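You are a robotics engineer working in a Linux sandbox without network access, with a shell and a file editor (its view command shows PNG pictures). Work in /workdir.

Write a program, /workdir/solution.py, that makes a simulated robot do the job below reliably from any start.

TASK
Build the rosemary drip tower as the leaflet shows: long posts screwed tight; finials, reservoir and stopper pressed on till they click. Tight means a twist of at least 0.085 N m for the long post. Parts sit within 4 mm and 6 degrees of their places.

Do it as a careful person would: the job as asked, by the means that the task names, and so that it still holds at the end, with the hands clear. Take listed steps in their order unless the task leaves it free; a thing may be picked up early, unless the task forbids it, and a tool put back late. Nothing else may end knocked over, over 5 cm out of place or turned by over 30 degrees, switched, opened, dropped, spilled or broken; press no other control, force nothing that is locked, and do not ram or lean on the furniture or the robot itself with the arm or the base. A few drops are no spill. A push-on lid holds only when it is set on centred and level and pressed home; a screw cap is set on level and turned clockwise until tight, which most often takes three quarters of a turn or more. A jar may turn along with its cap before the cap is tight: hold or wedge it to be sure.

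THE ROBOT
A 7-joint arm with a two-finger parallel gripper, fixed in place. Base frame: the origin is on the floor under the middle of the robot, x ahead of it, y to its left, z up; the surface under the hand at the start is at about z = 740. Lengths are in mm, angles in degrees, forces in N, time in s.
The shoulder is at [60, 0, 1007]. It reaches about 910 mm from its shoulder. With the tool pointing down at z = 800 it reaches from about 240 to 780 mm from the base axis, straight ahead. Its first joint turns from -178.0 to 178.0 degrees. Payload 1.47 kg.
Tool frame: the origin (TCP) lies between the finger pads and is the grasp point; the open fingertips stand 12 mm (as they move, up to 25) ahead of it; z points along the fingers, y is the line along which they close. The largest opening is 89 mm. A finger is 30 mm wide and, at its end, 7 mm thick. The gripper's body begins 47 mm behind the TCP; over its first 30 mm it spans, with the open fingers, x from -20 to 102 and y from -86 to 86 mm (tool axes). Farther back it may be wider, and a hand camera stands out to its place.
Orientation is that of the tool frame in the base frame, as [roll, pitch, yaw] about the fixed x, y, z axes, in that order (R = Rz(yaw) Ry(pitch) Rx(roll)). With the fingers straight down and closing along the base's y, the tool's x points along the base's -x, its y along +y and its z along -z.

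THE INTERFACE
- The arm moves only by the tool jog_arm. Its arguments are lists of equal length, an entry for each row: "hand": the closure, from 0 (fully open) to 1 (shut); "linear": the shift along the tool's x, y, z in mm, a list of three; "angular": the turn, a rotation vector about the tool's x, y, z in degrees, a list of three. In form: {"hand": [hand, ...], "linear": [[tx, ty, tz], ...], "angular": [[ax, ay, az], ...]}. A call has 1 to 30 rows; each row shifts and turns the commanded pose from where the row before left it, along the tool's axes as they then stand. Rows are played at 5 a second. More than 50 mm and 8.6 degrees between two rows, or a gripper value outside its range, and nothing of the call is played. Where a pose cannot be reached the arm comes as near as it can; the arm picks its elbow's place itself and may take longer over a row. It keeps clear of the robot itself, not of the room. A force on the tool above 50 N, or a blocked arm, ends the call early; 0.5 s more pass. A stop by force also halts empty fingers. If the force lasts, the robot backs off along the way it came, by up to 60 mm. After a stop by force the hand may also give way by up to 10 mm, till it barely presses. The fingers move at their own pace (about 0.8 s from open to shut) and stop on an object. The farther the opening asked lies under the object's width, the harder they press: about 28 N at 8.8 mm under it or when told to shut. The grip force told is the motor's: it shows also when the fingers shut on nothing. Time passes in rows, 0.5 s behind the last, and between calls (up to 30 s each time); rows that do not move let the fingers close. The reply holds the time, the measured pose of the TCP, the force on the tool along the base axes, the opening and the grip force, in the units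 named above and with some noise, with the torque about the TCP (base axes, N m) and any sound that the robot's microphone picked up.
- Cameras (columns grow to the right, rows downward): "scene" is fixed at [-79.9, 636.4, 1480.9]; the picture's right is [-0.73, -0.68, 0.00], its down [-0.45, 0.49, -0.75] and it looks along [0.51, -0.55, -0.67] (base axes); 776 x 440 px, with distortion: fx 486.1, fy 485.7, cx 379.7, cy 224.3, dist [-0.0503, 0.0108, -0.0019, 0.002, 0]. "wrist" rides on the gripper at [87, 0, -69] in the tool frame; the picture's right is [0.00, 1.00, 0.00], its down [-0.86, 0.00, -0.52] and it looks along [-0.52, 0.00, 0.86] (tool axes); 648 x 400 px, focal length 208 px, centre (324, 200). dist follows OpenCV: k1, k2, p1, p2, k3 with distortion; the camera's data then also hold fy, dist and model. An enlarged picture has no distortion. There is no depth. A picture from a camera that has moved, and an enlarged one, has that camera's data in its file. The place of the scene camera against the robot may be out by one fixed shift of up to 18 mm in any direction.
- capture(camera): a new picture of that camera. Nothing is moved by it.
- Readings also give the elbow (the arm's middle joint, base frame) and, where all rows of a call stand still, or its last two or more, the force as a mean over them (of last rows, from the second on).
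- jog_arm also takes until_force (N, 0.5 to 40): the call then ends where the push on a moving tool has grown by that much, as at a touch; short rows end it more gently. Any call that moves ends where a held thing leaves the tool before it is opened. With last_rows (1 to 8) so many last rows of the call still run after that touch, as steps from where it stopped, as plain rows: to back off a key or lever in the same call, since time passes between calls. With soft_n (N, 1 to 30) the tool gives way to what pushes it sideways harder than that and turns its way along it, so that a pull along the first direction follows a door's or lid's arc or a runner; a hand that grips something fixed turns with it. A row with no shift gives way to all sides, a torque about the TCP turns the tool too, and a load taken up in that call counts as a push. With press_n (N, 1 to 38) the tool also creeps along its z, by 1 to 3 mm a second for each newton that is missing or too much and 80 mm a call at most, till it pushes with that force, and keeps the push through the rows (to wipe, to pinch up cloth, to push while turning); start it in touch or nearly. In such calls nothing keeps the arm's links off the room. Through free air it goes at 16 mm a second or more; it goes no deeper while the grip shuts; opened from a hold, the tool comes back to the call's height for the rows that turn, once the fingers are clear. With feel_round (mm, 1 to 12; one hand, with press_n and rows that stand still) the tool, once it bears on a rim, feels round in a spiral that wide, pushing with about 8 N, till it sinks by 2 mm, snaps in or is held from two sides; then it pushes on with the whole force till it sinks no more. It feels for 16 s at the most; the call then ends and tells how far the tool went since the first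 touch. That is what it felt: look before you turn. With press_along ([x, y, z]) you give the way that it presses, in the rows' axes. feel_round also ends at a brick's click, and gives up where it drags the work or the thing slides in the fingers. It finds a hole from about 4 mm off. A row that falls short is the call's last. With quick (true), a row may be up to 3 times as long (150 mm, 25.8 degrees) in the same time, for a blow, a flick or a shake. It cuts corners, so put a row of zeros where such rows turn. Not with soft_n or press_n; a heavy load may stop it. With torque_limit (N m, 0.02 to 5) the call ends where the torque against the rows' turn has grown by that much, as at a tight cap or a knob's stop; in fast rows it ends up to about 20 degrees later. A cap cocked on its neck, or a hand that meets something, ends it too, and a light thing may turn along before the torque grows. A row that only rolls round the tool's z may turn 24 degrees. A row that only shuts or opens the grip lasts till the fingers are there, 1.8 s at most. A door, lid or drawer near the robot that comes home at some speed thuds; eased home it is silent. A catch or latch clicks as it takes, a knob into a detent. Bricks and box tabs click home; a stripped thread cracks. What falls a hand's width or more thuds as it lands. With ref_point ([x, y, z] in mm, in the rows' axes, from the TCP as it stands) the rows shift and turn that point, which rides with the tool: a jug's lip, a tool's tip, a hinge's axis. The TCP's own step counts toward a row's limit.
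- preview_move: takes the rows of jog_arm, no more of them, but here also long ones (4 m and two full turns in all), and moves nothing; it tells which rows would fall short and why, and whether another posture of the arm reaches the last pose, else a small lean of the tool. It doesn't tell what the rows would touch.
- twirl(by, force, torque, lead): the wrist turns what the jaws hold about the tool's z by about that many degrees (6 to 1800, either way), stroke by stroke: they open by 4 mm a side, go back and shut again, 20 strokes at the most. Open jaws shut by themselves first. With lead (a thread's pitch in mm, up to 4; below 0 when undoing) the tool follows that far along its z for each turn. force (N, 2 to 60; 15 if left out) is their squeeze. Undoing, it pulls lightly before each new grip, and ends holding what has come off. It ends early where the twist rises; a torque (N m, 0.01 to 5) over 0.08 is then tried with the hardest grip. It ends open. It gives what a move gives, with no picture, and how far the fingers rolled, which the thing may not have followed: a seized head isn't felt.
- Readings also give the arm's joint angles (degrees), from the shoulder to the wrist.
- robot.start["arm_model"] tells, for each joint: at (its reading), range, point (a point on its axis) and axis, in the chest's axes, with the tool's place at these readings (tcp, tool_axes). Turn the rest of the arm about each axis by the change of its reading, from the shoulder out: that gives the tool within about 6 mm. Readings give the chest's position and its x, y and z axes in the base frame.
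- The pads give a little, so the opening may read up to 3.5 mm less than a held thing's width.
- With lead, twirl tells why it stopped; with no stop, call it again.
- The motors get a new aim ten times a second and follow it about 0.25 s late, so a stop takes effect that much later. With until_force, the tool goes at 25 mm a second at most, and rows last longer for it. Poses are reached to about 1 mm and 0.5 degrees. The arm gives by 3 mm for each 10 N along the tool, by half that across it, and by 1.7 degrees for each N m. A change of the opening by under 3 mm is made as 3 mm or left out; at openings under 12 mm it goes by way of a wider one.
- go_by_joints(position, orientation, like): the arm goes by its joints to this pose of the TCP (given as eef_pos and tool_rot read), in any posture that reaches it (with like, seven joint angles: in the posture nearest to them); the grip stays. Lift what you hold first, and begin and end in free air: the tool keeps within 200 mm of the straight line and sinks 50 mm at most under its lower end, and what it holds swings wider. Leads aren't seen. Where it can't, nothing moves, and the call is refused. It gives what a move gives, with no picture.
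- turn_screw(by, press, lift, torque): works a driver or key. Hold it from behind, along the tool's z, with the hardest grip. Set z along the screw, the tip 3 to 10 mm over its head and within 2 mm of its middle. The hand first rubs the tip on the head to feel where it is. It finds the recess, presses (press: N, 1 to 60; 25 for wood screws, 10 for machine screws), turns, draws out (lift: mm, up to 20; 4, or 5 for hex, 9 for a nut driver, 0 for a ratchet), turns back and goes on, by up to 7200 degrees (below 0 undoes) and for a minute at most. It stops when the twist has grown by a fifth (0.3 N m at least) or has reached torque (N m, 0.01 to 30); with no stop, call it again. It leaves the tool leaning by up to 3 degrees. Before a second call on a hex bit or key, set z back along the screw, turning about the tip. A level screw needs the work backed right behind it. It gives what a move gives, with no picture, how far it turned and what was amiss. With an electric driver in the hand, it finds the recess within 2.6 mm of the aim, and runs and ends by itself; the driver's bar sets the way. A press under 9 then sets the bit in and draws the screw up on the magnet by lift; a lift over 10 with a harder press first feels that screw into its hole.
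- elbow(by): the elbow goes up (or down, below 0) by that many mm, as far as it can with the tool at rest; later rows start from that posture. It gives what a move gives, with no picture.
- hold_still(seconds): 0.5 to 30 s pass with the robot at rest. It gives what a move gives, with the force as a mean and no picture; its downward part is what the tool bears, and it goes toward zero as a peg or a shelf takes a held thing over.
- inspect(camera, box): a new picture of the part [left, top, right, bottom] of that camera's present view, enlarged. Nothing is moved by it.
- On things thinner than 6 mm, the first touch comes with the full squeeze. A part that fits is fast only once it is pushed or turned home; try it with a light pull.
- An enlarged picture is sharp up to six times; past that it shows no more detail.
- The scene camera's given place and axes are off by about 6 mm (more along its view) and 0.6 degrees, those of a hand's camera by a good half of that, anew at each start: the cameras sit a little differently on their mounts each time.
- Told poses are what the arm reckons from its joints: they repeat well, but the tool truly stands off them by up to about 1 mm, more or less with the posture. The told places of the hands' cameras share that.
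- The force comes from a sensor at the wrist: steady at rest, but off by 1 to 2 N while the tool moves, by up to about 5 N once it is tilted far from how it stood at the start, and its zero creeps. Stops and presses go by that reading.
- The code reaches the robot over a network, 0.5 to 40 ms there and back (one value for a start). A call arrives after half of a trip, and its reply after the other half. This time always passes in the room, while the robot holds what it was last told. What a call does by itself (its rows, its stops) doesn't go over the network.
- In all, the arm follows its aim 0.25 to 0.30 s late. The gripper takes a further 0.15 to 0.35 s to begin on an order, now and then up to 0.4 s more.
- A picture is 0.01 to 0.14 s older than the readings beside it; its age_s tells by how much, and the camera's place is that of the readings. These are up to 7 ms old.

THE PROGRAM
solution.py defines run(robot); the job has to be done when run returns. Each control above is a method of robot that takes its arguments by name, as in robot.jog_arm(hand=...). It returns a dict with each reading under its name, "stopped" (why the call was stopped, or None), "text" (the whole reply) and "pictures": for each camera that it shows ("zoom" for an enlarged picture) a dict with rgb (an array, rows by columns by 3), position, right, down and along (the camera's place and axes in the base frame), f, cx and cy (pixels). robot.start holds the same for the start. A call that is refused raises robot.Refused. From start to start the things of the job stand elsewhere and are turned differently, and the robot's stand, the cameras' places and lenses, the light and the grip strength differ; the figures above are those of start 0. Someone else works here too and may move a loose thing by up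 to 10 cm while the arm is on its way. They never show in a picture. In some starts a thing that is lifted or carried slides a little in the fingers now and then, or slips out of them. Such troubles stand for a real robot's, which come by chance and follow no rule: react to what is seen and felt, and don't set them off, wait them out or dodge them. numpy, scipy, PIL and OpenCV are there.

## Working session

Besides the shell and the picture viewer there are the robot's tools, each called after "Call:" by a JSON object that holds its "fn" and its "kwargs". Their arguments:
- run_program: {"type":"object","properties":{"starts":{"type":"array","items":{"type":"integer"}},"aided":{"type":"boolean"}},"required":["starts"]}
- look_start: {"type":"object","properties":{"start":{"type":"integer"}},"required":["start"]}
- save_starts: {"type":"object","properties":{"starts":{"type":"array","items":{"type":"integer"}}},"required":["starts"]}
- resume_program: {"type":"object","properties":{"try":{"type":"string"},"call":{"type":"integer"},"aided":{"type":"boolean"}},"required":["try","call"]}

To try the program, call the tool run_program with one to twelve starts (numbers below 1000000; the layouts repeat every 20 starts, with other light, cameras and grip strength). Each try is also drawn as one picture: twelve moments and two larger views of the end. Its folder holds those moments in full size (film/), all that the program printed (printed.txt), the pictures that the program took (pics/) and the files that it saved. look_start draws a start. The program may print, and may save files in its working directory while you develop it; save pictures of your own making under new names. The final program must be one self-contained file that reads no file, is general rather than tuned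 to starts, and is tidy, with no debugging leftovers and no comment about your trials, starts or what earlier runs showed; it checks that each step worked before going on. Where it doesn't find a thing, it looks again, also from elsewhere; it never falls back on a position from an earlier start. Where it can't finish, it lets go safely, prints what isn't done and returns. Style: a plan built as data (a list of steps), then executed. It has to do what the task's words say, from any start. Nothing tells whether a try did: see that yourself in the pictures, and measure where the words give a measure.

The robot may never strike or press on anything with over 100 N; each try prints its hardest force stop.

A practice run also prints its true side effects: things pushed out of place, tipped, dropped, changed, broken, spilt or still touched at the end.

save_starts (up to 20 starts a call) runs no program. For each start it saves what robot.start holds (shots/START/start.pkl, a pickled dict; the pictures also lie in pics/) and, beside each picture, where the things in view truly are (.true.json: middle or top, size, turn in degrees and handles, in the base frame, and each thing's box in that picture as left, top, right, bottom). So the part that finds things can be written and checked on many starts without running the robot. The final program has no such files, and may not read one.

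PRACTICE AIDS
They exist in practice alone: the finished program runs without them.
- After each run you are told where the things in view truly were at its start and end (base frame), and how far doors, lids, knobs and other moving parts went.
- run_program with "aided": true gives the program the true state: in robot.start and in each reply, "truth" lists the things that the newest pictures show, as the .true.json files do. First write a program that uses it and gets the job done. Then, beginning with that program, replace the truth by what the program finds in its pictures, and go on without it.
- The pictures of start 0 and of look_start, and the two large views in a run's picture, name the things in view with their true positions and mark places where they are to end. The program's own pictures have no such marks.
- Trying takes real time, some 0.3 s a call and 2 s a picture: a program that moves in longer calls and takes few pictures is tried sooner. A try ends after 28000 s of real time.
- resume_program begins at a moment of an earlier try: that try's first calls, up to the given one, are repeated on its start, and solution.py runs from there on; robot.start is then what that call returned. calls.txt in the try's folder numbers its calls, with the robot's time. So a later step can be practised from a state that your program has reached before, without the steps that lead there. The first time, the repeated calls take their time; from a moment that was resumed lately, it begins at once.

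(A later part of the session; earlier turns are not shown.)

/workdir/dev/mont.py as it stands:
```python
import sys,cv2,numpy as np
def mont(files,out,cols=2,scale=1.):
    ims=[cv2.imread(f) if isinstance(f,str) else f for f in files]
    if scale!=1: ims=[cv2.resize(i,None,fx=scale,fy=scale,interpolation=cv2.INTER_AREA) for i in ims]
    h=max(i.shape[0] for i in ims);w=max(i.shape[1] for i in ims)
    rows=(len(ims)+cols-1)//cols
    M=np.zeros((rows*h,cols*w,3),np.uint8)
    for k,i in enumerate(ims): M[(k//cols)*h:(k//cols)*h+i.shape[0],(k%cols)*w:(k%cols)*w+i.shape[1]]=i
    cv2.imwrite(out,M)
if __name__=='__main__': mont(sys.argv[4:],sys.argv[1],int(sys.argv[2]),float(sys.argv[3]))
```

```bash
cd /workdir; ls -la . src dev; cat src/a_geometry.py
```

```text
.:
total 52
drwxr-xr-x  8 agent agent  4096 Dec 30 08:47 .
drwxr-xr-x 22 root  root   4096 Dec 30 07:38 ..
drwxr-xr-x  2 agent agent  4096 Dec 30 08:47 dev
drwxr-xr-x  2 agent agent  4096 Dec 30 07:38 pics
drwxr-xr-x 17 agent agent  4096 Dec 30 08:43 runs
drwxr-xr-x 22 agent agent  4096 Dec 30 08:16 shots
-rw-r--r--  1 agent agent 14664 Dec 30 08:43 solution.py
drwxr-xr-x  2 agent agent  4096 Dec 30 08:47 src
drwxr-xr-x  3 agent agent  4096 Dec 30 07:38 start0

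dev:
total 124
drwxr-xr-x 2 agent agent  4096 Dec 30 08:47 .
drwxr-xr-x 8 agent agent  4096 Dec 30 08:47 ..
-rw-r--r-- 1 agent agent  4913 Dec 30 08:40 arm0.py
-rw-r--r-- 1 agent agent 19398 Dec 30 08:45 cal9.pkl
-rw-r--r-- 1 agent agent   580 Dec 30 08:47 common.py
-rw-r--r-- 1 agent agent  2341 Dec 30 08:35 dims.py
-rw-r--r-- 1 agent agent  1078 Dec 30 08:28 e1.py
-rw-r--r-- 1 agent agent  1859 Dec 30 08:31 e2.py
-rw-r--r-- 1 agent agent  2470 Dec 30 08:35 e3.py
-rw-r--r-- 1 agent agent  1083 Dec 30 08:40 e4.py
-rw-r--r-- 1 agent agent  1316 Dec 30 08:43 e5.py
-rw-r--r-- 1 agent agent   349 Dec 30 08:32 ld.py
-rw-r--r-- 1 agent agent  2423 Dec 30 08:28 lib0.py
-rw-r--r-- 1 agent agent   594 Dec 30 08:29 mont.py
-rw-r--r-- 1 agent agent  1643 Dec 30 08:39 shapes.py
-rw-r--r-- 1 agent agent   577 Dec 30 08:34 t1.py
-rw-r--r-- 1 agent agent   824 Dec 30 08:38 t2.py
-rw-r--r-- 1 agent agent  1142 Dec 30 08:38 t3.py
-rw-r--r-- 1 agent agent  2855 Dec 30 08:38 t4.py
-rw-r--r-- 1 agent agent  2183 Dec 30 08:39 t5.py
-rw-r--r-- 1 agent agent  1522 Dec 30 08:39 t6.py
-rw-r--r-- 1 agent agent  2167 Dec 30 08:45 t7.py
-rw-r--r-- 1 agent agent   728 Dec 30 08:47 t8.py
-rw-r--r-- 1 agent agent  8392 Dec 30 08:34 vis.py

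src:
total 36
drwxr-xr-x 2 agent agent  4096 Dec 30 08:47 .
drwxr-xr-x 8 agent agent  4096 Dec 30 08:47 ..
-rw-r--r-- 1 agent agent  7861 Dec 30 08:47 a_geometry.py
-rw-r--r-- 1 agent agent  6294 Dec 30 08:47 b_kit.py
-rw-r--r-- 1 agent agent 11941 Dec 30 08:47 c_vision.py
"""Builds the rosemary drip tower from its leaflet.

Every part is a solid of revolution of known profile.  The wrist camera finds parts and seats by
fitting these profiles to the edges in its pictures, a planner picks grips and paths that keep the
hand and the arm clear of everything else, and each step is checked by feel and by sight.
Lengths are in mm, angles in degrees, forces in N; poses are 4 x 4 matrices in the base frame.
"""
from dataclasses import dataclass, field
from functools import cached_property

import cv2
import numpy as np
from scipy.spatial.transform import Rotation

# ---------------------------------------------------------------- geometry


def frame(position=(0, 0, 0), rotation=np.eye(3)):
    pose = np.eye(4)
    pose[:3, :3], pose[:3, 3] = rotation, position
    return pose


def turn(vector):
    return Rotation.from_rotvec(vector, degrees=True).as_matrix()


def turn_vector(rotation):
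    return Rotation.from_matrix(rotation[:3, :3]).as_rotvec(degrees=True)


def spin(angle):
    return frame(rotation=turn([0, 0, angle]))


def nudge(x):
    """The pose given by a shift and a rotation vector."""
    return frame(x[:3], turn(x[3:6]))


def displaced(pose, x):
    """The pose shifted and turned about its own origin, along the axes of its parent frame."""
    return frame(pose[:3, 3] + x[:3], turn(x[3:6]) @ pose[:3, :3])


def raised(pose, height):
    return frame([0, 0, height]) @ pose


def inverse(pose):
    return frame(-pose[:3, :3].T @ pose[:3, 3], pose[:3, :3].T)


def apply(pose, points):
    return np.asarray(points, float) @ pose[:3, :3].T + pose[:3, 3]


def bearing(vector):
    return np.degrees(np.arctan2(vector[1], vector[0]))


def apart(a, b):
    """The level distance between two poses."""
    return np.linalg.norm(a[:2, 3] - b[:2, 3])


def tilt(pose):
    return np.degrees(np.arccos(np.clip(pose[2, 2], -1, 1)))


def circle(radius, height, count):
    t = np.linspace(0, 2 * np.pi, count, endpoint=False)
    return np.c_[radius * np.cos(t), radius * np.sin(t), np.full(count, float(height))]


def grid(radius, step):
    """Level shifts that fill a square."""
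    ticks = np.arange(-int(radius / step), int(radius / step) + 1) * step
    return np.stack(np.meshgrid(ticks, ticks, [0.0]), -1).reshape(-1, 3)


class Lathe:
    """A solid of revolution about an upright axis; its profile lists (radius, height) anticlockwise."""

    def __init__(self, profile, at=(0, 0), opaque=True):
        self.profile = np.array(profile, float)
        self.at = np.array([at[0], at[1], 0.0])
        self.opaque = opaque
        self.radius = self.profile[:, 0].max()
        self.low, self.high = self.profile[:, 1].min(), self.profile[:, 1].max()
        self.steps = np.diff(self.profile, axis=0)
        self.lengths = np.linalg.norm(self.steps, axis=1)
        self.normals = self.steps[:, ::-1] * [1, -1] / self.lengths[:, None]

    @cached_property
    def section(self):
        """The cut through the axis as a mask, ten cells to the mm, a little shrunk."""
        outline = np.vstack([self.profile, self.profile[::-1] * [-1, 1]]) + [self.radius + 1, 1 - self.low]
        mask = np.zeros((int((self.high - self.low) * 10) + 22, int(self.radius * 20) + 22), np.uint8)
        cv2.fillPoly(mask, [np.round(outline * 10).astype(np.int32)], 1)
        return cv2.erode(mask, np.ones((5, 5), np.uint8))

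    def hides(self, points, eye):
        """Which points lie behind this solid as seen from the eye."""
        hidden = np.zeros(len(points), bool)
        if not self.opaque:
            return hidden
        p, d = points - self.at, eye - points
        a = np.maximum((d[:, :2] ** 2).sum(1), 1e-9)
        middle = -(p[:, :2] * d[:, :2]).sum(1) / a
        half = np.sqrt(np.maximum(middle ** 2 - ((p[:, :2] ** 2).sum(1) - self.radius ** 2) / a, 0))
        ends = (np.array([[self.low], [self.high]]) - p[:, 2]) / np.where(np.abs(d[:, 2]) < 1e-6, 1e-6, d[:, 2])
        first = np.maximum(np.maximum(middle - half, ends.min(0)), 0)
        last = np.minimum(np.minimum(middle + half, ends.max(0)), 1)
        k = last > first
        t = first[k, None] + (last - first)[k, None] * np.linspace(0.02, 0.98, 40)
        q = p[k, None] + t[..., None] * d[k, None]
        rows = ((q[..., 2] + 1 - self.low) * 10 + 0.5).astype(int)
        columns = ((np.hypot(q[..., 0], q[..., 1]) + self.radius + 1) * 10 + 0.5).astype(int)
        hidden[k] = self.section[rows, columns].any(1)
        return hidden

    def edges(self, eye, spacing):
        """Points and tangents of the creases and of the outline as seen from the eye."""
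        eye = eye - self.at
        far, toward = np.hypot(*eye[:2]), np.arctan2(eye[1], eye[0])
        points, tangents = [np.zeros((0, 3))], [np.zeros((0, 3))]
        for (r, h), *sides in zip(self.profile[1:], self.normals, self.normals[1:]):
            t = np.linspace(0, 2 * np.pi, max(10, int(2 * np.pi * r / spacing)), endpoint=False)
            one, other = (n[0] * (far * np.cos(t) - r) + n[1] * (eye[2] - h) > 0 for n in sides)
            t = toward + t[one | other if sides[0] @ sides[1] < 0.8 else one ^ other]
            points.append(np.stack([r * np.cos(t), r * np.sin(t), h + 0 * t], 1))
            tangents.append(np.stack([-np.sin(t), np.cos(t), 0 * t], 1))
        for (r, h), n, step, length in zip(self.profile, self.normals, self.steps, self.lengths):
            grazing = n[0] * r - n[1] * (eye[2] - h)
            if n[0] < 0.1 or abs(grazing) >= n[0] * far:
                continue
            count = max(1, round(length / spacing))
            along = [r, h] + (np.arange(count)[:, None] + 0.5) / count * step
            for t in toward + np.arccos(grazing / (n[0] * far)) * np.array([1, -1]):
                plane = np.array([[np.cos(t), np.sin(t), 0], [0, 0, 1]])
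                points.append(along @ plane)
                tangents.append(np.tile(step @ plane / length, (count, 1)))
        return np.vstack(points) + self.at, np.vstack(tangents)

    def surface(self):
        rings = []
        for start, step, length in zip(self.profile, self.steps, self.lengths):
            for s in np.linspace(0, 1, int(length / 6) + 1, endpoint=False):
                r, h = start + s * step
                rings.append(circle(r, h, int(r * 1.2) + 8))
        return np.vstack(rings) + self.at


class Block:
    """A box along the axes of its frame, with rounded edges."""

    def __init__(self, x, y, z, rounding=0.0):
        self.low, self.high = np.sort(np.array([x, y, z], float), axis=1).T
        self.rounding = rounding

    @cached_property
    def corners(self):
        return np.stack(np.meshgrid(*zip(self.low, self.high)), -1).reshape(-1, 3)

    def distance(self, points):
        out = np.abs(points - (self.low + self.high) / 2) - (self.high - self.low) / 2 + self.rounding
        return np.linalg.norm(np.maximum(out, 0), axis=1) + np.minimum(out.max(1), 0) - self.rounding

    def hides(self, points, eye):
        d = eye - points
        ends = (np.array([self.low + 0.2, self.high - 0.2])[:, None] - points) / np.where(np.abs(d) < 1e-6, 1e-6, d)
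        return np.maximum(ends.min(0).max(1), 0) < np.minimum(ends.max(0).min(1), 1)

    def edges(self, eye, spacing):
        """The rim of the top face."""
        corners = self.corners[[1, 3, 7, 5, 1]]
        points, tangents = [], []
        for a, b in zip(corners, corners[1:]):
            count = int(np.linalg.norm(b - a) / spacing) + 1
            points.append(np.linspace(a, b, count, endpoint=False))
            tangents.append(np.tile((b - a) / np.linalg.norm(b - a), (count, 1)))
        return np.vstack(points), np.vstack(tangents)

    def surface(self):
        ticks = [np.linspace(a, b, int((b - a) / 12) + 2) for a, b in zip(self.low, self.high)]
        return np.stack(np.meshgrid(*ticks), -1).reshape(-1, 3)
```

```bash
cd /workdir; cat src/b_kit.py; cat src/c_vision.py
```

```text
# ---------------------------------------------------------------- the kit

TABLE_TOP = 740.0
TABLE_HALF = np.array([600.0, 350.0])
POST_SPOTS = [54 * np.array([np.cos(a), np.sin(a)]) for a in np.radians([90, 210, 330])]

# Colours as (blueness, greenness, lightness) against the table, in log units, and their spread.
SLATE = (-0.25, -0.02, -0.2), (0.12, 0.05, 0.4)
WALNUT = (-0.85, -0.04, -0.25), (0.25, 0.06, 0.45)
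COPPER = (-0.95, -0.04, 0.35), (0.35, 0.07, 0.5)
BRASS = (-1.1, 0.17, 0.0), (0.45, 0.11, 0.7)
BLACK = (-0.55, 0.0, -0.8), (0.4, 0.07, 0.5)
STEEL = (-0.38, -0.02, 0.55), (0.22, 0.05, 0.5)
GLASS = (-0.27, 0.03, 0.4), (0.15, 0.05, 0.5)
GREEN = (-0.55, 0.45, -0.1), (0.3, 0.17, 0.6)
AMBER = (-1.4, 0.02, 0.1), (0.45, 0.1, 0.6)
PAPER = (-0.4, 0.0, 0.5), (0.18, 0.06, 0.6)


@dataclass(eq=False)
class Kind:
    """A kind of part, with its foot at the origin and its axis along z."""
    name: str
    solids: list
    colour: tuple
    patch: np.ndarray       # points that show this colour
    width: float = 0.0      # across the grip
    tips: float = 0.0       # the height of the fingertips in the grip
    offset: float = 0.0     # from the axis to the middle of the grip
    symmetry: float = 0.0   # the turn after which it looks the same; 0 if it is round

    @cached_property
    def surface(self):
        return np.vstack([solid.surface() for solid in self.solids])

    @property
    def radius(self):
        return self.solids[0].radius

    @property
    def height(self):
        return self.solids[0].high


def post_profile(body, pin):
    return [(0, 0), (7.9, 0), (7.9, body), (4, body), (4, body + pin - 2), (2.55, body + pin), (0, body + pin)]


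def axis_points(low, high):
    return np.linspace([0, 0, low], [0, 0, high], 8)


def stud(at=(0, 0)):
    return Lathe([(8, 22.2), (4, 22.2), (4, 33.5), (3, 35.2), (0, 35.2)][1:], at)


BASE = Kind("tower base",
            [Lathe([(0, 0), (82.9, 0), (82.9, 21), (82, 22.2), (29.9, 22.2), (29.9, 19.2), (0, 19.2)])]
            + [stud(at) for at in POST_SPOTS],
            SLATE, np.vstack([circle(72, 22, 16), circle(40, 22, 8)]), symmetry=120)
SHELF = Kind("ring shelf",
             [Lathe([(25.27, 5), (25.27, 0), (68.05, 0), (68.05, 10), (25.27, 10), (25.27, 5)])]
             + [Lathe([(5.4, 10), (4.36, 10), (4.36, 9)], at, opaque=False) for at in POST_SPOTS],
             WALNUT, np.vstack([circle(63, 10, 16), circle(32, 10, 8)]),
             width=47, tips=1.5, offset=44.5, symmetry=120)
LONG_POST = Kind("long post", [Lathe(post_profile(105, 24))], BRASS, axis_points(35, 100), width=15.8, tips=72)
SHORT_POST = Kind("short post", [Lathe(post_profile(70, 20))], BLACK, axis_points(30, 55), width=15.8, tips=42)
DISH = Kind("drip dish",
            [Lathe([(0, 0), (27.5, 0), (29.07, 1.6), (29.07, 15.1), (26.06, 15.1), (26.06, 4), (0, 4)])],
            COPPER, circle(18, 10, 8), width=58.1, tips=7)
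CARAFE = Kind("carafe",
              [Lathe([(0, 0), (22.2, 0), (24.8, 3.7), (24.8, 41), (18.15, 56.5), (18.15, 66.5), (14.9, 66.5),
                      (14.9, 56), (21, 42), (21, 4), (0, 4)])],
              GLASS, circle(16, 25, 8), width=36.3, tips=55.5)
CUP = Kind("infusion cup",
           [Lathe([(0, 0), (21.55, 0), (24.54, 4), (24.54, 34.2), (29.05, 34.2), (29.05, 40), (24.54, 40),
                   (24.54, 60.1), (21.4, 60.1), (21.4, 4), (0, 4)])],
           ((-0.7, 0.1, 0.4), (0.4, 0.1, 0.6)), circle(27, 40, 12), width=49.1, tips=44)
FILTER = Kind("steel filter",
              [Lathe([(0, 0), (18, 0), (20.65, 3), (20.65, 42.1), (24.56, 42.1), (24.56, 52), (18.4, 52),
                      (17.4, 50.85), (17.4, 3), (0, 3)])],
              STEEL, circle(21.5, 52, 8), width=49.1, tips=44)
POD = Kind("rosemary pod", [Lathe([(0, 0), (14.5, 0), (16.47, 2.5), (16.47, 55.3), (15, 58), (0, 58)])],
           GREEN, circle(10, 50, 8), width=32.9, tips=46)
LID = Kind("spreader lid", [Lathe([(0, 0), (23.55, 0), (23.55, 17), (0, 17)])],
           STEEL, circle(17, 17, 8), width=47.1, tips=4)
FINIAL = Kind("finial",
              [Lathe([(0, 0), (8.9, 0)] + [(8.9 * np.cos(a), 12 + 10.3 * np.sin(a))
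                                           for a in np.radians(np.arange(0, 90, 15))] + [(0, 22.3)])],
              BRASS, circle(5, 12, 8), width=17.8, tips=3)
VALVE = Kind("drip valve",
             [Lathe([(0, 0), (22.4, 0), (24.6, 4), (24.6, 11.1), (29.07, 11.1), (29.07, 15.1), (12, 15.1),
                     (12, 19.1), (13.4, 19.1), (13.4, 28.1), (12, 28.1), (12, 31.1), (5, 31.1), (5, 40.2),
                     (3.65, 42.1), (0, 42.1)])],
             ((-0.42, -0.02, 0.4), (0.28, 0.05, 0.6)), circle(24, 15, 8), width=26.8, tips=18.5)
RESERVOIR = Kind("reservoir",
                 [Lathe([(0, 11), (5.3, 11), (5.3, 1), (6.15, 0), (18.9, 0), (18.9, 16), (28.1, 24), (28.1, 54),
                         (13.8, 64), (13.8, 76.2), (10, 76.2), (10, 62), (0, 62)])],
                 AMBER, np.vstack([circle(20, 42, 8), axis_points(45, 70)]), width=56.2, tips=33)
STOPPER = Kind("stopper",
               [Lathe([(0, 0), (7.55, 0), (9.6, 3.4), (9.6, 11.4), (14.45, 11.4), (14.45, 23.4), (11.5, 25.2),
                       (6.5, 26.8), (0, 27.5)])],
               WALNUT, circle(9, 22, 8), width=28.9, tips=13.5)
LEAFLET = Kind("leaflet", [Block((-210, 210), (0, 297), (-3, 0))], PAPER,
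               np.vstack([np.linspace([-200, 6, 0], [200, 6, 0], 20), np.linspace([-203, 6, 0], [-203, 200, 0], 8),
                          np.linspace([203, 6, 0], [203, 200, 0], 8)]))
RACK = Kind("rack", [Block((-82, 82), (-54, 54), (0, 30))], WALNUT, np.zeros((1, 3)))
LEAFLET_SLOPE = 55.0
RACK_FLOOR = 6.0


@dataclass(eq=False)
class Thing:
    kind: Kind
    pose: np.ndarray
    fitted: bool = False    # whether it is part of the tower

    @property
    def middle(self):
        return apply(self.pose, [0, 0, self.kind.height / 2])

    @property
    def points(self):
        return apply(self.pose, self.kind.surface)


def standing(kind):
    """How a part stands at the origin of the table."""
    return frame([0, 0, TABLE_TOP + RACK_FLOOR * (kind in (LONG_POST, SHORT_POST))])


def lying(kind):
    """How a part lies on its side with its middle over the origin."""
    return frame([-kind.height / 2, 0, TABLE_TOP + kind.radius], turn([0, 90, 0]))


# ---------------------------------------------------------------- pictures

ORIENTATIONS = 12


class Picture:
    """An undistorted picture.  `told` is the camera's pose as given, `pose` that with its mount corrected."""

    def __init__(self, data, mount=np.eye(4), blocking=()):
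        axes = Rotation.from_matrix(np.c_[data["right"], data["down"], data["along"]]).as_matrix()
        self.told = frame(data["position"], axes)
        self.pose = self.told @ mount
        self.rgb = np.asarray(data["rgb"])
        self.f, self.centre = data["f"], np.array([data["cx"], data["cy"]]) - 0.5
        self.size = np.array(self.rgb.shape[1::-1])
        self.blocking = list(blocking)

    @cached_property
    def tone(self):
        return cv2.GaussianBlur(np.sqrt(self.rgb.astype(np.float32) + 4), (0, 0), 0.8)

    @cached_property
    def colour(self):
        """Blueness, greenness and lightness against the table, which is the bluest thing in view."""
        r, g, b = np.moveaxis(np.log(cv2.blur(self.rgb.astype(np.float32), (3, 3)) + 6), 2, 0)
        colour = np.dstack([b - r, g - (r + b) / 2, (r + g + b) / 3])
        some = colour[::4, ::4].reshape(-1, 3)
        return colour - np.median(some[some[:, 0] > np.percentile(some[:, 0], 92) - 0.15], axis=0)

    @cached_property
    def response(self):
        """How clear an edge each pixel shows, for each of the orientations."""
        gx, gy = (cv2.Sobel(self.tone, cv2.CV_32F, *d) / 8 for d in ((1, 0), (0, 1)))
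        xx, xy, yy = (cv2.GaussianBlur((a * b).sum(2), (0, 0), 0.7) for a, b in ((gx, gx), (gx, gy), (gy, gy)))
        floor = 0.012 + 4 * np.median(xx + yy)
        maps = []
        for a in np.arange(ORIENTATIONS) * np.pi / ORIENTATIONS:
            across = xx * np.cos(a) ** 2 + xy * np.sin(2 * a) + yy * np.sin(a) ** 2
            maps.append((255 * np.maximum(across, 0) / (across + 4 * (xx + yy - across) + floor)).astype(np.uint8))
        return np.array(maps)

    def pixels(self, points):
        """Where points of the camera's frame show."""
        return self.centre + self.f * points[..., :2] / np.maximum(points[..., 2:], 1)

    def shows(self, uv):
        return ((uv > 2) & (uv < self.size - 3)).all(-1)

    def lookup(self, points):
        """Columns and rows of points of the base frame, and which of them are in view."""
        uv = self.pixels(apply(inverse(self.pose), points))
        column, row = np.moveaxis(np.clip(np.round(uv), 0, self.size - 1).astype(int), -1, 0)
        return column, row, self.shows(uv)

    def trace(self, solids, pose, others=(), spacing=5.0):
        """The visible edge points of a shape, their pixels and normals, and the share that is in view."""
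        to_camera = inverse(self.pose) @ pose
        eye = inverse(to_camera)[:3, 3]
        edges = [solid.edges(eye, spacing * max(to_camera[2, 3], 60) / self.f) for solid in solids]
        points, tangents = (np.vstack(part) for part in zip(*edges))
        keep = ~np.any([solid.hides(points, eye) for solid in solids], axis=0)
        points, tangents = points[keep], tangents[keep]
        uv = self.pixels(apply(to_camera, points))
        keep = self.shows(uv)
        for other_solids, other_pose in [*self.blocking, *others]:
            relative = inverse(other_pose) @ pose
            for solid in other_solids:
                keep[keep] = ~solid.hides(apply(relative, points[keep]), apply(relative, eye))
        d = self.pixels(apply(to_camera, points[keep] + 0.05 * tangents[keep])) - uv[keep]
        normals = d[:, ::-1] * [1, -1] / (np.linalg.norm(d, axis=1, keepdims=True) + 1e-9)
        return points[keep], uv[keep], normals, keep.sum() / max(len(keep), 1)

    def nearest_edges(self, uv, normals, reach):
        """The offset along each normal of the likeliest edge, and its strength from 0 to 1."""
        if not len(uv):
            return np.zeros(0), np.zeros(0)
        s = np.arange(-reach - 1.5, reach + 1.6, 0.5)
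        lines = [uv[:, None] + s[:, None] * normals[:, None] + k * normals[:, None, ::-1] * [1, -1] for k in (-2, 0, 2)]
        tone = sum(cv2.remap(self.tone, line.astype(np.float32), None, cv2.INTER_LINEAR,
                             borderMode=cv2.BORDER_REPLICATE) for line in lines) / 3
        slope = np.linalg.norm(tone[:, 2:] - tone[:, :-2], axis=2)
        before, here, after = slope[:, :-2], slope[:, 1:-1], slope[:, 2:]
        strength = here ** 2 / (here ** 2 + 0.25 ** 2) * (here > before) * (here >= after)
        best = np.arange(len(uv)), (strength * np.exp(-0.5 * (s[2:-2] / reach) ** 2)).argmax(1)
        fine = (before - after)[best] / np.minimum((before - 2 * here + after)[best], -1e-6)
        return s[best[1] + 2] + 0.25 * np.clip(fine, -1, 1), strength[best]


def colour_match(pictures, kind, pose, shifts):
    """How well the part's colour shows, from 0 to 1, with the part moved by each of the shifts."""
    points = apply(pose, kind.patch) + shifts[:, None]
    total, weight = 0.0, 0.3
    for picture in pictures:
        column, row, seen = picture.lookup(points)
        off = (((picture.colour[row, column] - kind.colour[0]) / kind.colour[1]) ** 2).sum(-1)
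        tinted = picture.colour[row, column, 0] < -0.12
        total = total + (seen * tinted / (1 + (off / 4) ** 2)).mean(1)
        weight = weight + seen.mean(1)
    return total / weight


def edge_match(pictures, solids, pose, shifts, others=()):
    """How well the shape's edges show, from 0 to 1, with the shape moved by each of the shifts."""
    total, weight = np.zeros(len(shifts)), 0.15
    for picture in pictures:
        points, _, normals, share = picture.trace(solids, pose, others, spacing=3.0)
        if share < 0.1:
            continue
        some = slice(None, None, len(points) // 150 + 1)
        column, row, seen = picture.lookup(apply(pose, points[some]) + shifts[:, None])
        bins = np.round(np.arctan2(normals[some, 1], normals[some, 0]) * ORIENTATIONS / np.pi).astype(int)
        total += share * (picture.response[bins % ORIENTATIONS, row, column] * seen).mean(1) / 255
        weight = weight + share * seen.mean(1)
    return total / weight


def fit_edges(layout, spread, reaches=(5, 3, 2, 2)):
    """Fits the unknowns x, which start at zero with the given spread, to the edges in pictures.

    layout(x) lists (picture, camera pose, solids, their pose, what may hide them).
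    Returns x and the share of the model's edges that were found.
    """
    spread = np.array(spread, float)
    free = np.flatnonzero(spread)
    x, found = np.zeros(len(spread)), 0.0
    for reach in reaches:
        matches, strengths = [], []
        for picture, camera, solids, pose, others in layout(x):
            picture.pose = camera
            points, uv, normals, _ = picture.trace(solids, pose, others)
            offsets, strength = picture.nearest_edges(uv, normals, reach)
            matches.append((points, normals, (uv * normals).sum(1) + offsets))
            strengths.append(strength)
        strength = np.concatenate(strengths)
        if len(strength) < 12:
            return x, 0.0

        def misses(at):
            return np.concatenate([(picture.pixels(apply(inverse(camera) @ pose, points)) * normals).sum(1) - goal
                                   for (picture, camera, _, pose, _), (points, normals, goal)
                                   in zip(layout(at), matches)])

        start = misses(x)
        slopes = np.stack([(misses(x + 1e-3 * np.eye(len(x))[i]) - start) / 1e-3 for i in free], 1)
        step = np.zeros(len(free))
        for scale in (1, 1, 0.5, 0.3, 0.25, 0.25):
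            weights = strength / (1 + ((start + slopes @ step) / (reach * scale)) ** 2) ** 2 / 4
            step = np.linalg.solve(slopes.T @ (weights[:, None] * slopes) + np.diag(spread[free] ** -2),
                                   -slopes.T @ (weights * start) - x[free] / spread[free] ** 2)
        x[free] += step
        found = (strength * (np.abs(start + slopes @ step) < 1.2)).mean()
    return x, found


def fit_pose(pictures, solids, pose, spread, others=(), reaches=(5, 3, 2, 2)):
    """Refines a pose, whose shift and turn along the base axes have the given spread."""
    x, found = fit_edges(lambda x: [(p, p.pose, solids, displaced(pose, x), others) for p in pictures],
                         spread, reaches)
    return displaced(pose, x), found


def best_turn(pictures, kind, pose, others=()):
    """Turns a base or shelf about its axis till its studs or holes match."""
    turns = [pose @ spin(a) for a in np.arange(0, kind.symmetry, 1.5)]
    return max(turns, key=lambda p: edge_match(pictures, kind.solids[1:], p, np.zeros((1, 3)), others)[0])


def candidates(pictures, kind, rest, places, others=()):
    """The poses, with their scores and best first, at which a part in this resting pose may be."""
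    colours = colour_match(pictures, kind, rest, places)
    places, colours = places[colours > 0.25], colours[colours > 0.25]
    found = []
    while len(places) and len(found) < 40:
        best = colours.argmax()
        pose, shifts = frame(places[best]) @ rest, grid(9, 1.0)
        scores = edge_match(pictures, kind.solids[:1], pose, shifts, others)
        scores *= np.sqrt(colour_match(pictures, kind, pose, shifts))
        found.append((scores.max(), frame(shifts[scores.argmax()]) @ pose))
        keep = np.abs(places - places[best]).max(1) > 9
        places, colours = places[keep], colours[keep]
    return sorted(found, key=lambda item: -item[0])


def find_table(scene):
    """The table's frame (x along it, y away from the robot), from its blue top in the fixed camera."""
    floor = grid(1500, 5.0) + [0, 0, TABLE_TOP]
    d = floor - scene["position"]
    xy = np.c_[d @ scene["right"], d @ scene["down"]] / np.maximum(d @ scene["along"], 1)[:, None]
    k, r2 = scene.get("dist", [0, 0]), np.minimum((xy ** 2).sum(1, keepdims=True), 2)
    uv = [scene["cx"], scene["cy"]] + scene["f"] * xy * (1 + k[0] * r2 + k[1] * r2 ** 2)
    side = round(len(floor) ** 0.5)
    r, g, b = np.moveaxis(cv2.remap(cv2.blur(np.asarray(scene["rgb"], np.float32), (3, 3)),
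                                    uv.reshape(side, side, 2).astype(np.float32), None, cv2.INTER_LINEAR), 2, 0)
    blueness = np.log((b + 6) / (r + 6)) * (g > r) * (b > 50)
    blue = (blueness > 0.5 * np.percentile(blueness, 97)).astype(np.uint8)
    _, labels, stats, _ = cv2.connectedComponentsWithStats(cv2.morphologyEx(blue, cv2.MORPH_OPEN, np.ones((5, 5))))
    large = 1 + np.flatnonzero(stats[1:, cv2.CC_STAT_AREA] > 0.1 * stats[1:, cv2.CC_STAT_AREA].max())
    centre, size, angle = cv2.minAreaRect(floor[np.isin(labels, large).ravel(), :2].astype(np.float32))
    table = frame([*centre, TABLE_TOP]) @ spin(angle + 90 * (size[0] < size[1]))
    return table if table[:2, 1] @ table[:2, 3] > 0 else table @ spin(180)


def find_leaflet(pictures, table):
    """The pose of the leaflet, which leans back on the far half of the table."""
    shifts = (grid(250, 6.0) + [0, 120, 0]) @ table[:3, :3].T
    border = np.vstack([np.linspace([-210, -14, 0], [210, -14, 0], 20), [[-225, 20, 0], [225, 20, 0]] * 4])
    best = []
    for angle in np.arange(-36, 37, 2.0):
        foot = table @ spin(angle)
        pose = foot @ nudge([0, 0, 0, LEAFLET_SLOPE, 0, 0])
        score = colour_match(pictures, LEAFLET, pose, shifts)
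        likely = np.flatnonzero(score > 0.7 * score.max())
        looks = [(p, *p.lookup(apply(foot, border) + shifts[likely, None])) for p in pictures]
        bare = sum((seen * (p.colour[row, column, 0] > -0.15)).mean(1) for p, column, row, seen in looks)
        score = score[likely] * bare / (0.3 + sum(seen.mean(1) for *_, seen in looks))
        if len(likely):
            best.append((score.max(), frame(shifts[likely[score.argmax()]]) @ pose))
    pose = max(best, key=lambda item: item[0])[1]
    return fit_pose(pictures, LEAFLET.solids, pose, [8, 8, 0, 0, 0, 2], reaches=(8, 5, 3))
```

```bash
cd /workdir; cat dev/common.py dev/ld.py dev/arm0.py dev/e5.py; cat dev/t8.py
```

```text
import sys,glob,pickle,time
exec(''.join(open(f).read() for f in sorted(glob.glob('/workdir/src/*.py'))))
from ld import load
from mont import mont
np.set_printoptions(suppress=True,linewidth=200,precision=2)
def draw(pic,items,scale=1.0,others=()):
    im=cv2.resize(pic.rgb[:,:,::-1],None,fx=scale,fy=scale,interpolation=cv2.INTER_CUBIC)
    im=(255*(im/255.)**.75).astype(np.uint8)
    for solids,T in items:
        for u in pic.trace(solids,T,others,6/scale)[1]:
            cv2.circle(im,tuple(((u+.5)*scale*16-8).astype(int)),14,(0,255,255),-1,cv2.LINE_AA,4)
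    return im
import pickle,glob,cv2,numpy as np,json
def load(run):
    d=glob.glob(f'/workdir/runs/{run}*')[0]
    L=pickle.load(open(d+'/log.pkl','rb'))
    f=[x for x in sorted(glob.glob(d+'/pics/*.png')) if '/000_' not in x]
    assert len(f)==len(L),(len(f),len(L))
    for l,x in zip(L,f): l['file']=x; l['rgb']=cv2.imread(x)[:,:,::-1].copy()
    return L
import pickle
def pointing(yaw, lean=0.0, roll=0.0):
    c, s = np.cos(np.radians(yaw)), np.sin(np.radians(yaw))
    return np.array([[c, s, 0], [s, -c, 0], [0, 0, -1.0]]) @ turn(np.radians([0, lean, 0])) @ turn(np.radians([roll, 0, 0]))
def rotvec(R):
    return np.degrees(Rotation.from_matrix(R).as_rotvec())
class Chain:
    def __init__(self, start):
        m = start["arm_model"]
        chest = frame(start["chest position"])
        self.zero, self.range = np.array(m["at"]), np.array(m["range"])
        self.points, self.axes = apply(chest, m["point"]), np.array(m["axis"])
        self.axes /= np.linalg.norm(self.axes, axis=1, keepdims=True)
        self.cross = np.array([np.cross(np.eye(3), a) for a in self.axes])
        self.tool = frame(start["eef_pos"], Rotation.from_euler("xyz", start["tool_rot"], degrees=True).as_matrix())
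    def forward(self, q):
        T, points, axes = np.eye(4), [], []
        for a, K, p, w in zip(np.radians(q - self.zero), self.cross, self.points, self.axes):
            points.append(apply(T, p)); axes.append(T[:3, :3] @ w)
            R = np.eye(3) + np.sin(a) * K + (1 - np.cos(a)) * K @ K
            T = T @ frame(p - R @ p, R)
        return T @ self.tool, np.array(points), np.array(axes)
    def solve(self, T):
        wrist = apply(T, [0, 0, -247]) - self.points[0]
        bearing = np.degrees(np.arctan2(wrist[1], wrist[0]))
        spin = (bearing - np.degrees(np.arctan2(T[1, 1], T[0, 1])) - 90 + 180) % 360 - 180
        q = np.array([bearing, 0, 0, 110, 0, 70, spin])
        free = [0, 1, 3, 4, 5, 6]
        for _ in range(40):
            S, points, axes = self.forward(q)
            e = np.r_[T[:3, 3] - S[:3, 3], 300 * np.radians(rotvec(T[:3, :3] @ S[:3, :3].T))]
            if np.linalg.norm(e) < 0.2:
                q[6] = (q[6] + 180) % 360 - 180
                return q
            J = np.c_[np.cross(axes, S[:3, 3] - points), 300 * axes][free].T
            step = np.degrees(np.linalg.solve(J.T @ J + 100 * np.eye(6), J.T @ e))
            q[free] += step * min(1, 25 / np.abs(step).max())
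        return None
class Arm:
    def __init__(self, robot):
        self.robot, self.chain, self.hand, self.log = robot, Chain(robot.start), 0.0, []
        self.read(robot.start); self.aim = self.pose
    def read(self, r):
        self.last = r
        self.pose = frame(r["eef_pos"], Rotation.from_euler("xyz", r["tool_rot"], degrees=True).as_matrix())
        self.q = np.array(r["joint angles"])
        return r
    def play(self, poses, **kw):
        steps = [inverse(a) @ b for a, b in zip([self.aim] + poses, poses)]
        r = self.read(self.robot.jog_arm(hand=[self.hand] * len(steps), linear=[s[:3, 3].tolist() for s in steps], angular=[rotvec(s[:3, :3]).tolist() for s in steps], **kw))
        self.aim = self.pose if r["stopped"] else poses[-1]
        return r
    def line(self, T, step=40, rest=0, **kw):
        d, w = T[:3, 3] - self.aim[:3, 3], rotvec(T[:3, :3] @ self.aim[:3, :3].T)
        n = int(np.ceil(max(np.linalg.norm(d) / step, np.linalg.norm(w) / 8, 1)))
        return self.play([frame(self.aim[:3, 3] + d * s, turn(np.radians(w * s)) @ self.aim[:3, :3]) for s in np.arange(1, n + 1) / n] + [T] * rest, **kw)
    def swing(self, T):
        q = self.chain.solve(T)
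        r = self.read(self.robot.go_by_joints(position=T[:3, 3].tolist(), orientation=Rotation.from_matrix(T[:3, :3]).as_euler("xyz", degrees=True).tolist(), like=q.tolist()))
        self.aim = T
        print('swing', q.round(), self.q, (self.pose[:3, 3] - T[:3, 3]).round(1), r['clock'], r['stopped'])
        return r
    def pic(self, box=None, tag='', cam='wrist'):
        r = self.robot.capture(camera=cam) if box is None else self.robot.inspect(camera=cam, box=[float(b) for b in box])
        P = list(r['pictures'].values())[0]
        self.log.append(dict(tag=tag, cam=cam, pose=self.pose, q=self.q, w=self.last['grip_width'], box=box, truth=r.get('truth'), **{k: v for k, v in P.items() if k != 'rgb'}))
        pickle.dump(self.log, open('log.pkl', 'wb'))
        return P
def find_table(c):
    g = np.arange(-1000, 1500, 5.0)
    X = np.stack([*np.meshgrid(g, g), np.full((len(g),) * 2, 740)], -1)
    d = X - c['position']; z = np.maximum(d @ c['along'], 1); x = d @ c['right'] / z; y = d @ c['down'] / z
    k = c.get('dist', np.zeros(5)); r2 = np.minimum(x * x + y * y, 2); s = 1 + k[0] * r2 + k[1] * r2 ** 2
    o = cv2.remap(cv2.blur(c['rgb'], (3, 3)), (c['cx'] + c['f'] * x * s).astype(np.float32), (c['cy'] + c['f'] * y * s).astype(np.float32), 1).astype(np.float32)
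    m = cv2.morphologyEx(((o[..., 2] > 1.15 * o[..., 0] + 5) & (o[..., 1] > o[..., 0])).astype(np.uint8), cv2.MORPH_OPEN, np.ones((5, 5)))
    (cx, cy), (w, h), a = cv2.minAreaRect(X[m > 0][:, :2].astype(np.float32))
    T = nudge([cx, cy, 740, 0, 0, a + 90 * (w < h)])
    return T if T[:2, 1] @ T[:2, 3] > 0 else T @ nudge([0, 0, 0, 0, 0, 180])
def run(robot):
    a=Arm(robot); table=find_table(robot.start['pictures']['scene']); J=a.chain.points[0]
    w=Picture(robot.start['pictures']['wrist']); cam=inverse(a.pose)@w.told
    def zoom(X,h,tag):
        u=w.pixels(apply(inverse(a.pose@cam),X)); u=np.clip(u,[1.62*h,h],[648-1.62*h,400-h])
        a.pic([u[0]-1.62*h,u[1]-h,u[0]+1.62*h,u[1]+h],tag)
    a.line(frame([0,0,1080-a.pose[2,3]])@a.aim)
    pts=[(u,-210) for u in (400,135,-135,-400)]+[(u,70) for u in (-400,-135,135,400)]
    for u,v in pts:
        X=apply(table,[u,v,0]); d=X[:2]-J[:2]; r=np.linalg.norm(d); rc=np.clip(r,400,740)
        R=pointing(np.degrees(np.arctan2(d[1],d[0])),15+np.degrees(np.arctan2(r-rc,420)))
        a.swing(frame(np.r_[J[:2]+d/r*rc,1160]-R@cam[:3,3],R))
        zoom(X,100,'tile')
        if v>0 and abs(u)<200: a.pic(None,'full')
    C=min((np.array(t['centre']) for t in robot.start['truth'] if t['name']=='ring shelf'),key=lambda c:np.hypot(*(c-J)[:2]))+[0,0,5]
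    b=np.degrees(np.arctan2(*(C-J)[1::-1]))
    a.swing(frame(C+[0,0,280],pointing(b-135)))
    for yaw,lean,off,h in [(-135,0,0,150),(-45,0,0,150),(45,0,0,150),(135,0,0,150),(90,0,-35,85),(-90,0,-35,85),(0,30,0,110)]:
        R=pointing(b+yaw,lean); a.line(frame(C+R@[0,off,-h],R),rest=1)
        zoom(C,80*208/apply(inverse(a.pose@cam),C)[2],'cal')
from common import *
D=pickle.load(open('cal9.pkl','rb')); out=[]
for s in D:
    x,tr=D[s]; L=load(f'009_start{s}')
    st=pickle.load(open(f'../shots/{s-20}/start.pkl','rb'))
    table=find_table(st['pictures']['scene'])
    P=[Picture(l,nudge(x[:6])) for l in L if l['tag']!='cal']
    t=time.time(); T,q=find_leaflet(P,table); t=time.time()-t
    def lay(x): return [(p,p.pose,LEAFLET.solids,displaced(T,[x[0],x[1],x[2],0,0,x[3]])@nudge([0,0,0,x[4],0,0]),()) for p in P]
    print(s,(inverse(table)@T)[:3,3],round(bearing((inverse(table)@T)[:2,0]),1),round(q,2),round(t,1),fit_edges(lay,[8,8,3,2,6],(30,20,12,8,5,3,2)))
    out.append(draw([p for p in P if p.f<250][0],[(LEAFLET.solids,T)],.6))
mont(out[:4],'/tmp/a.png',4)
```

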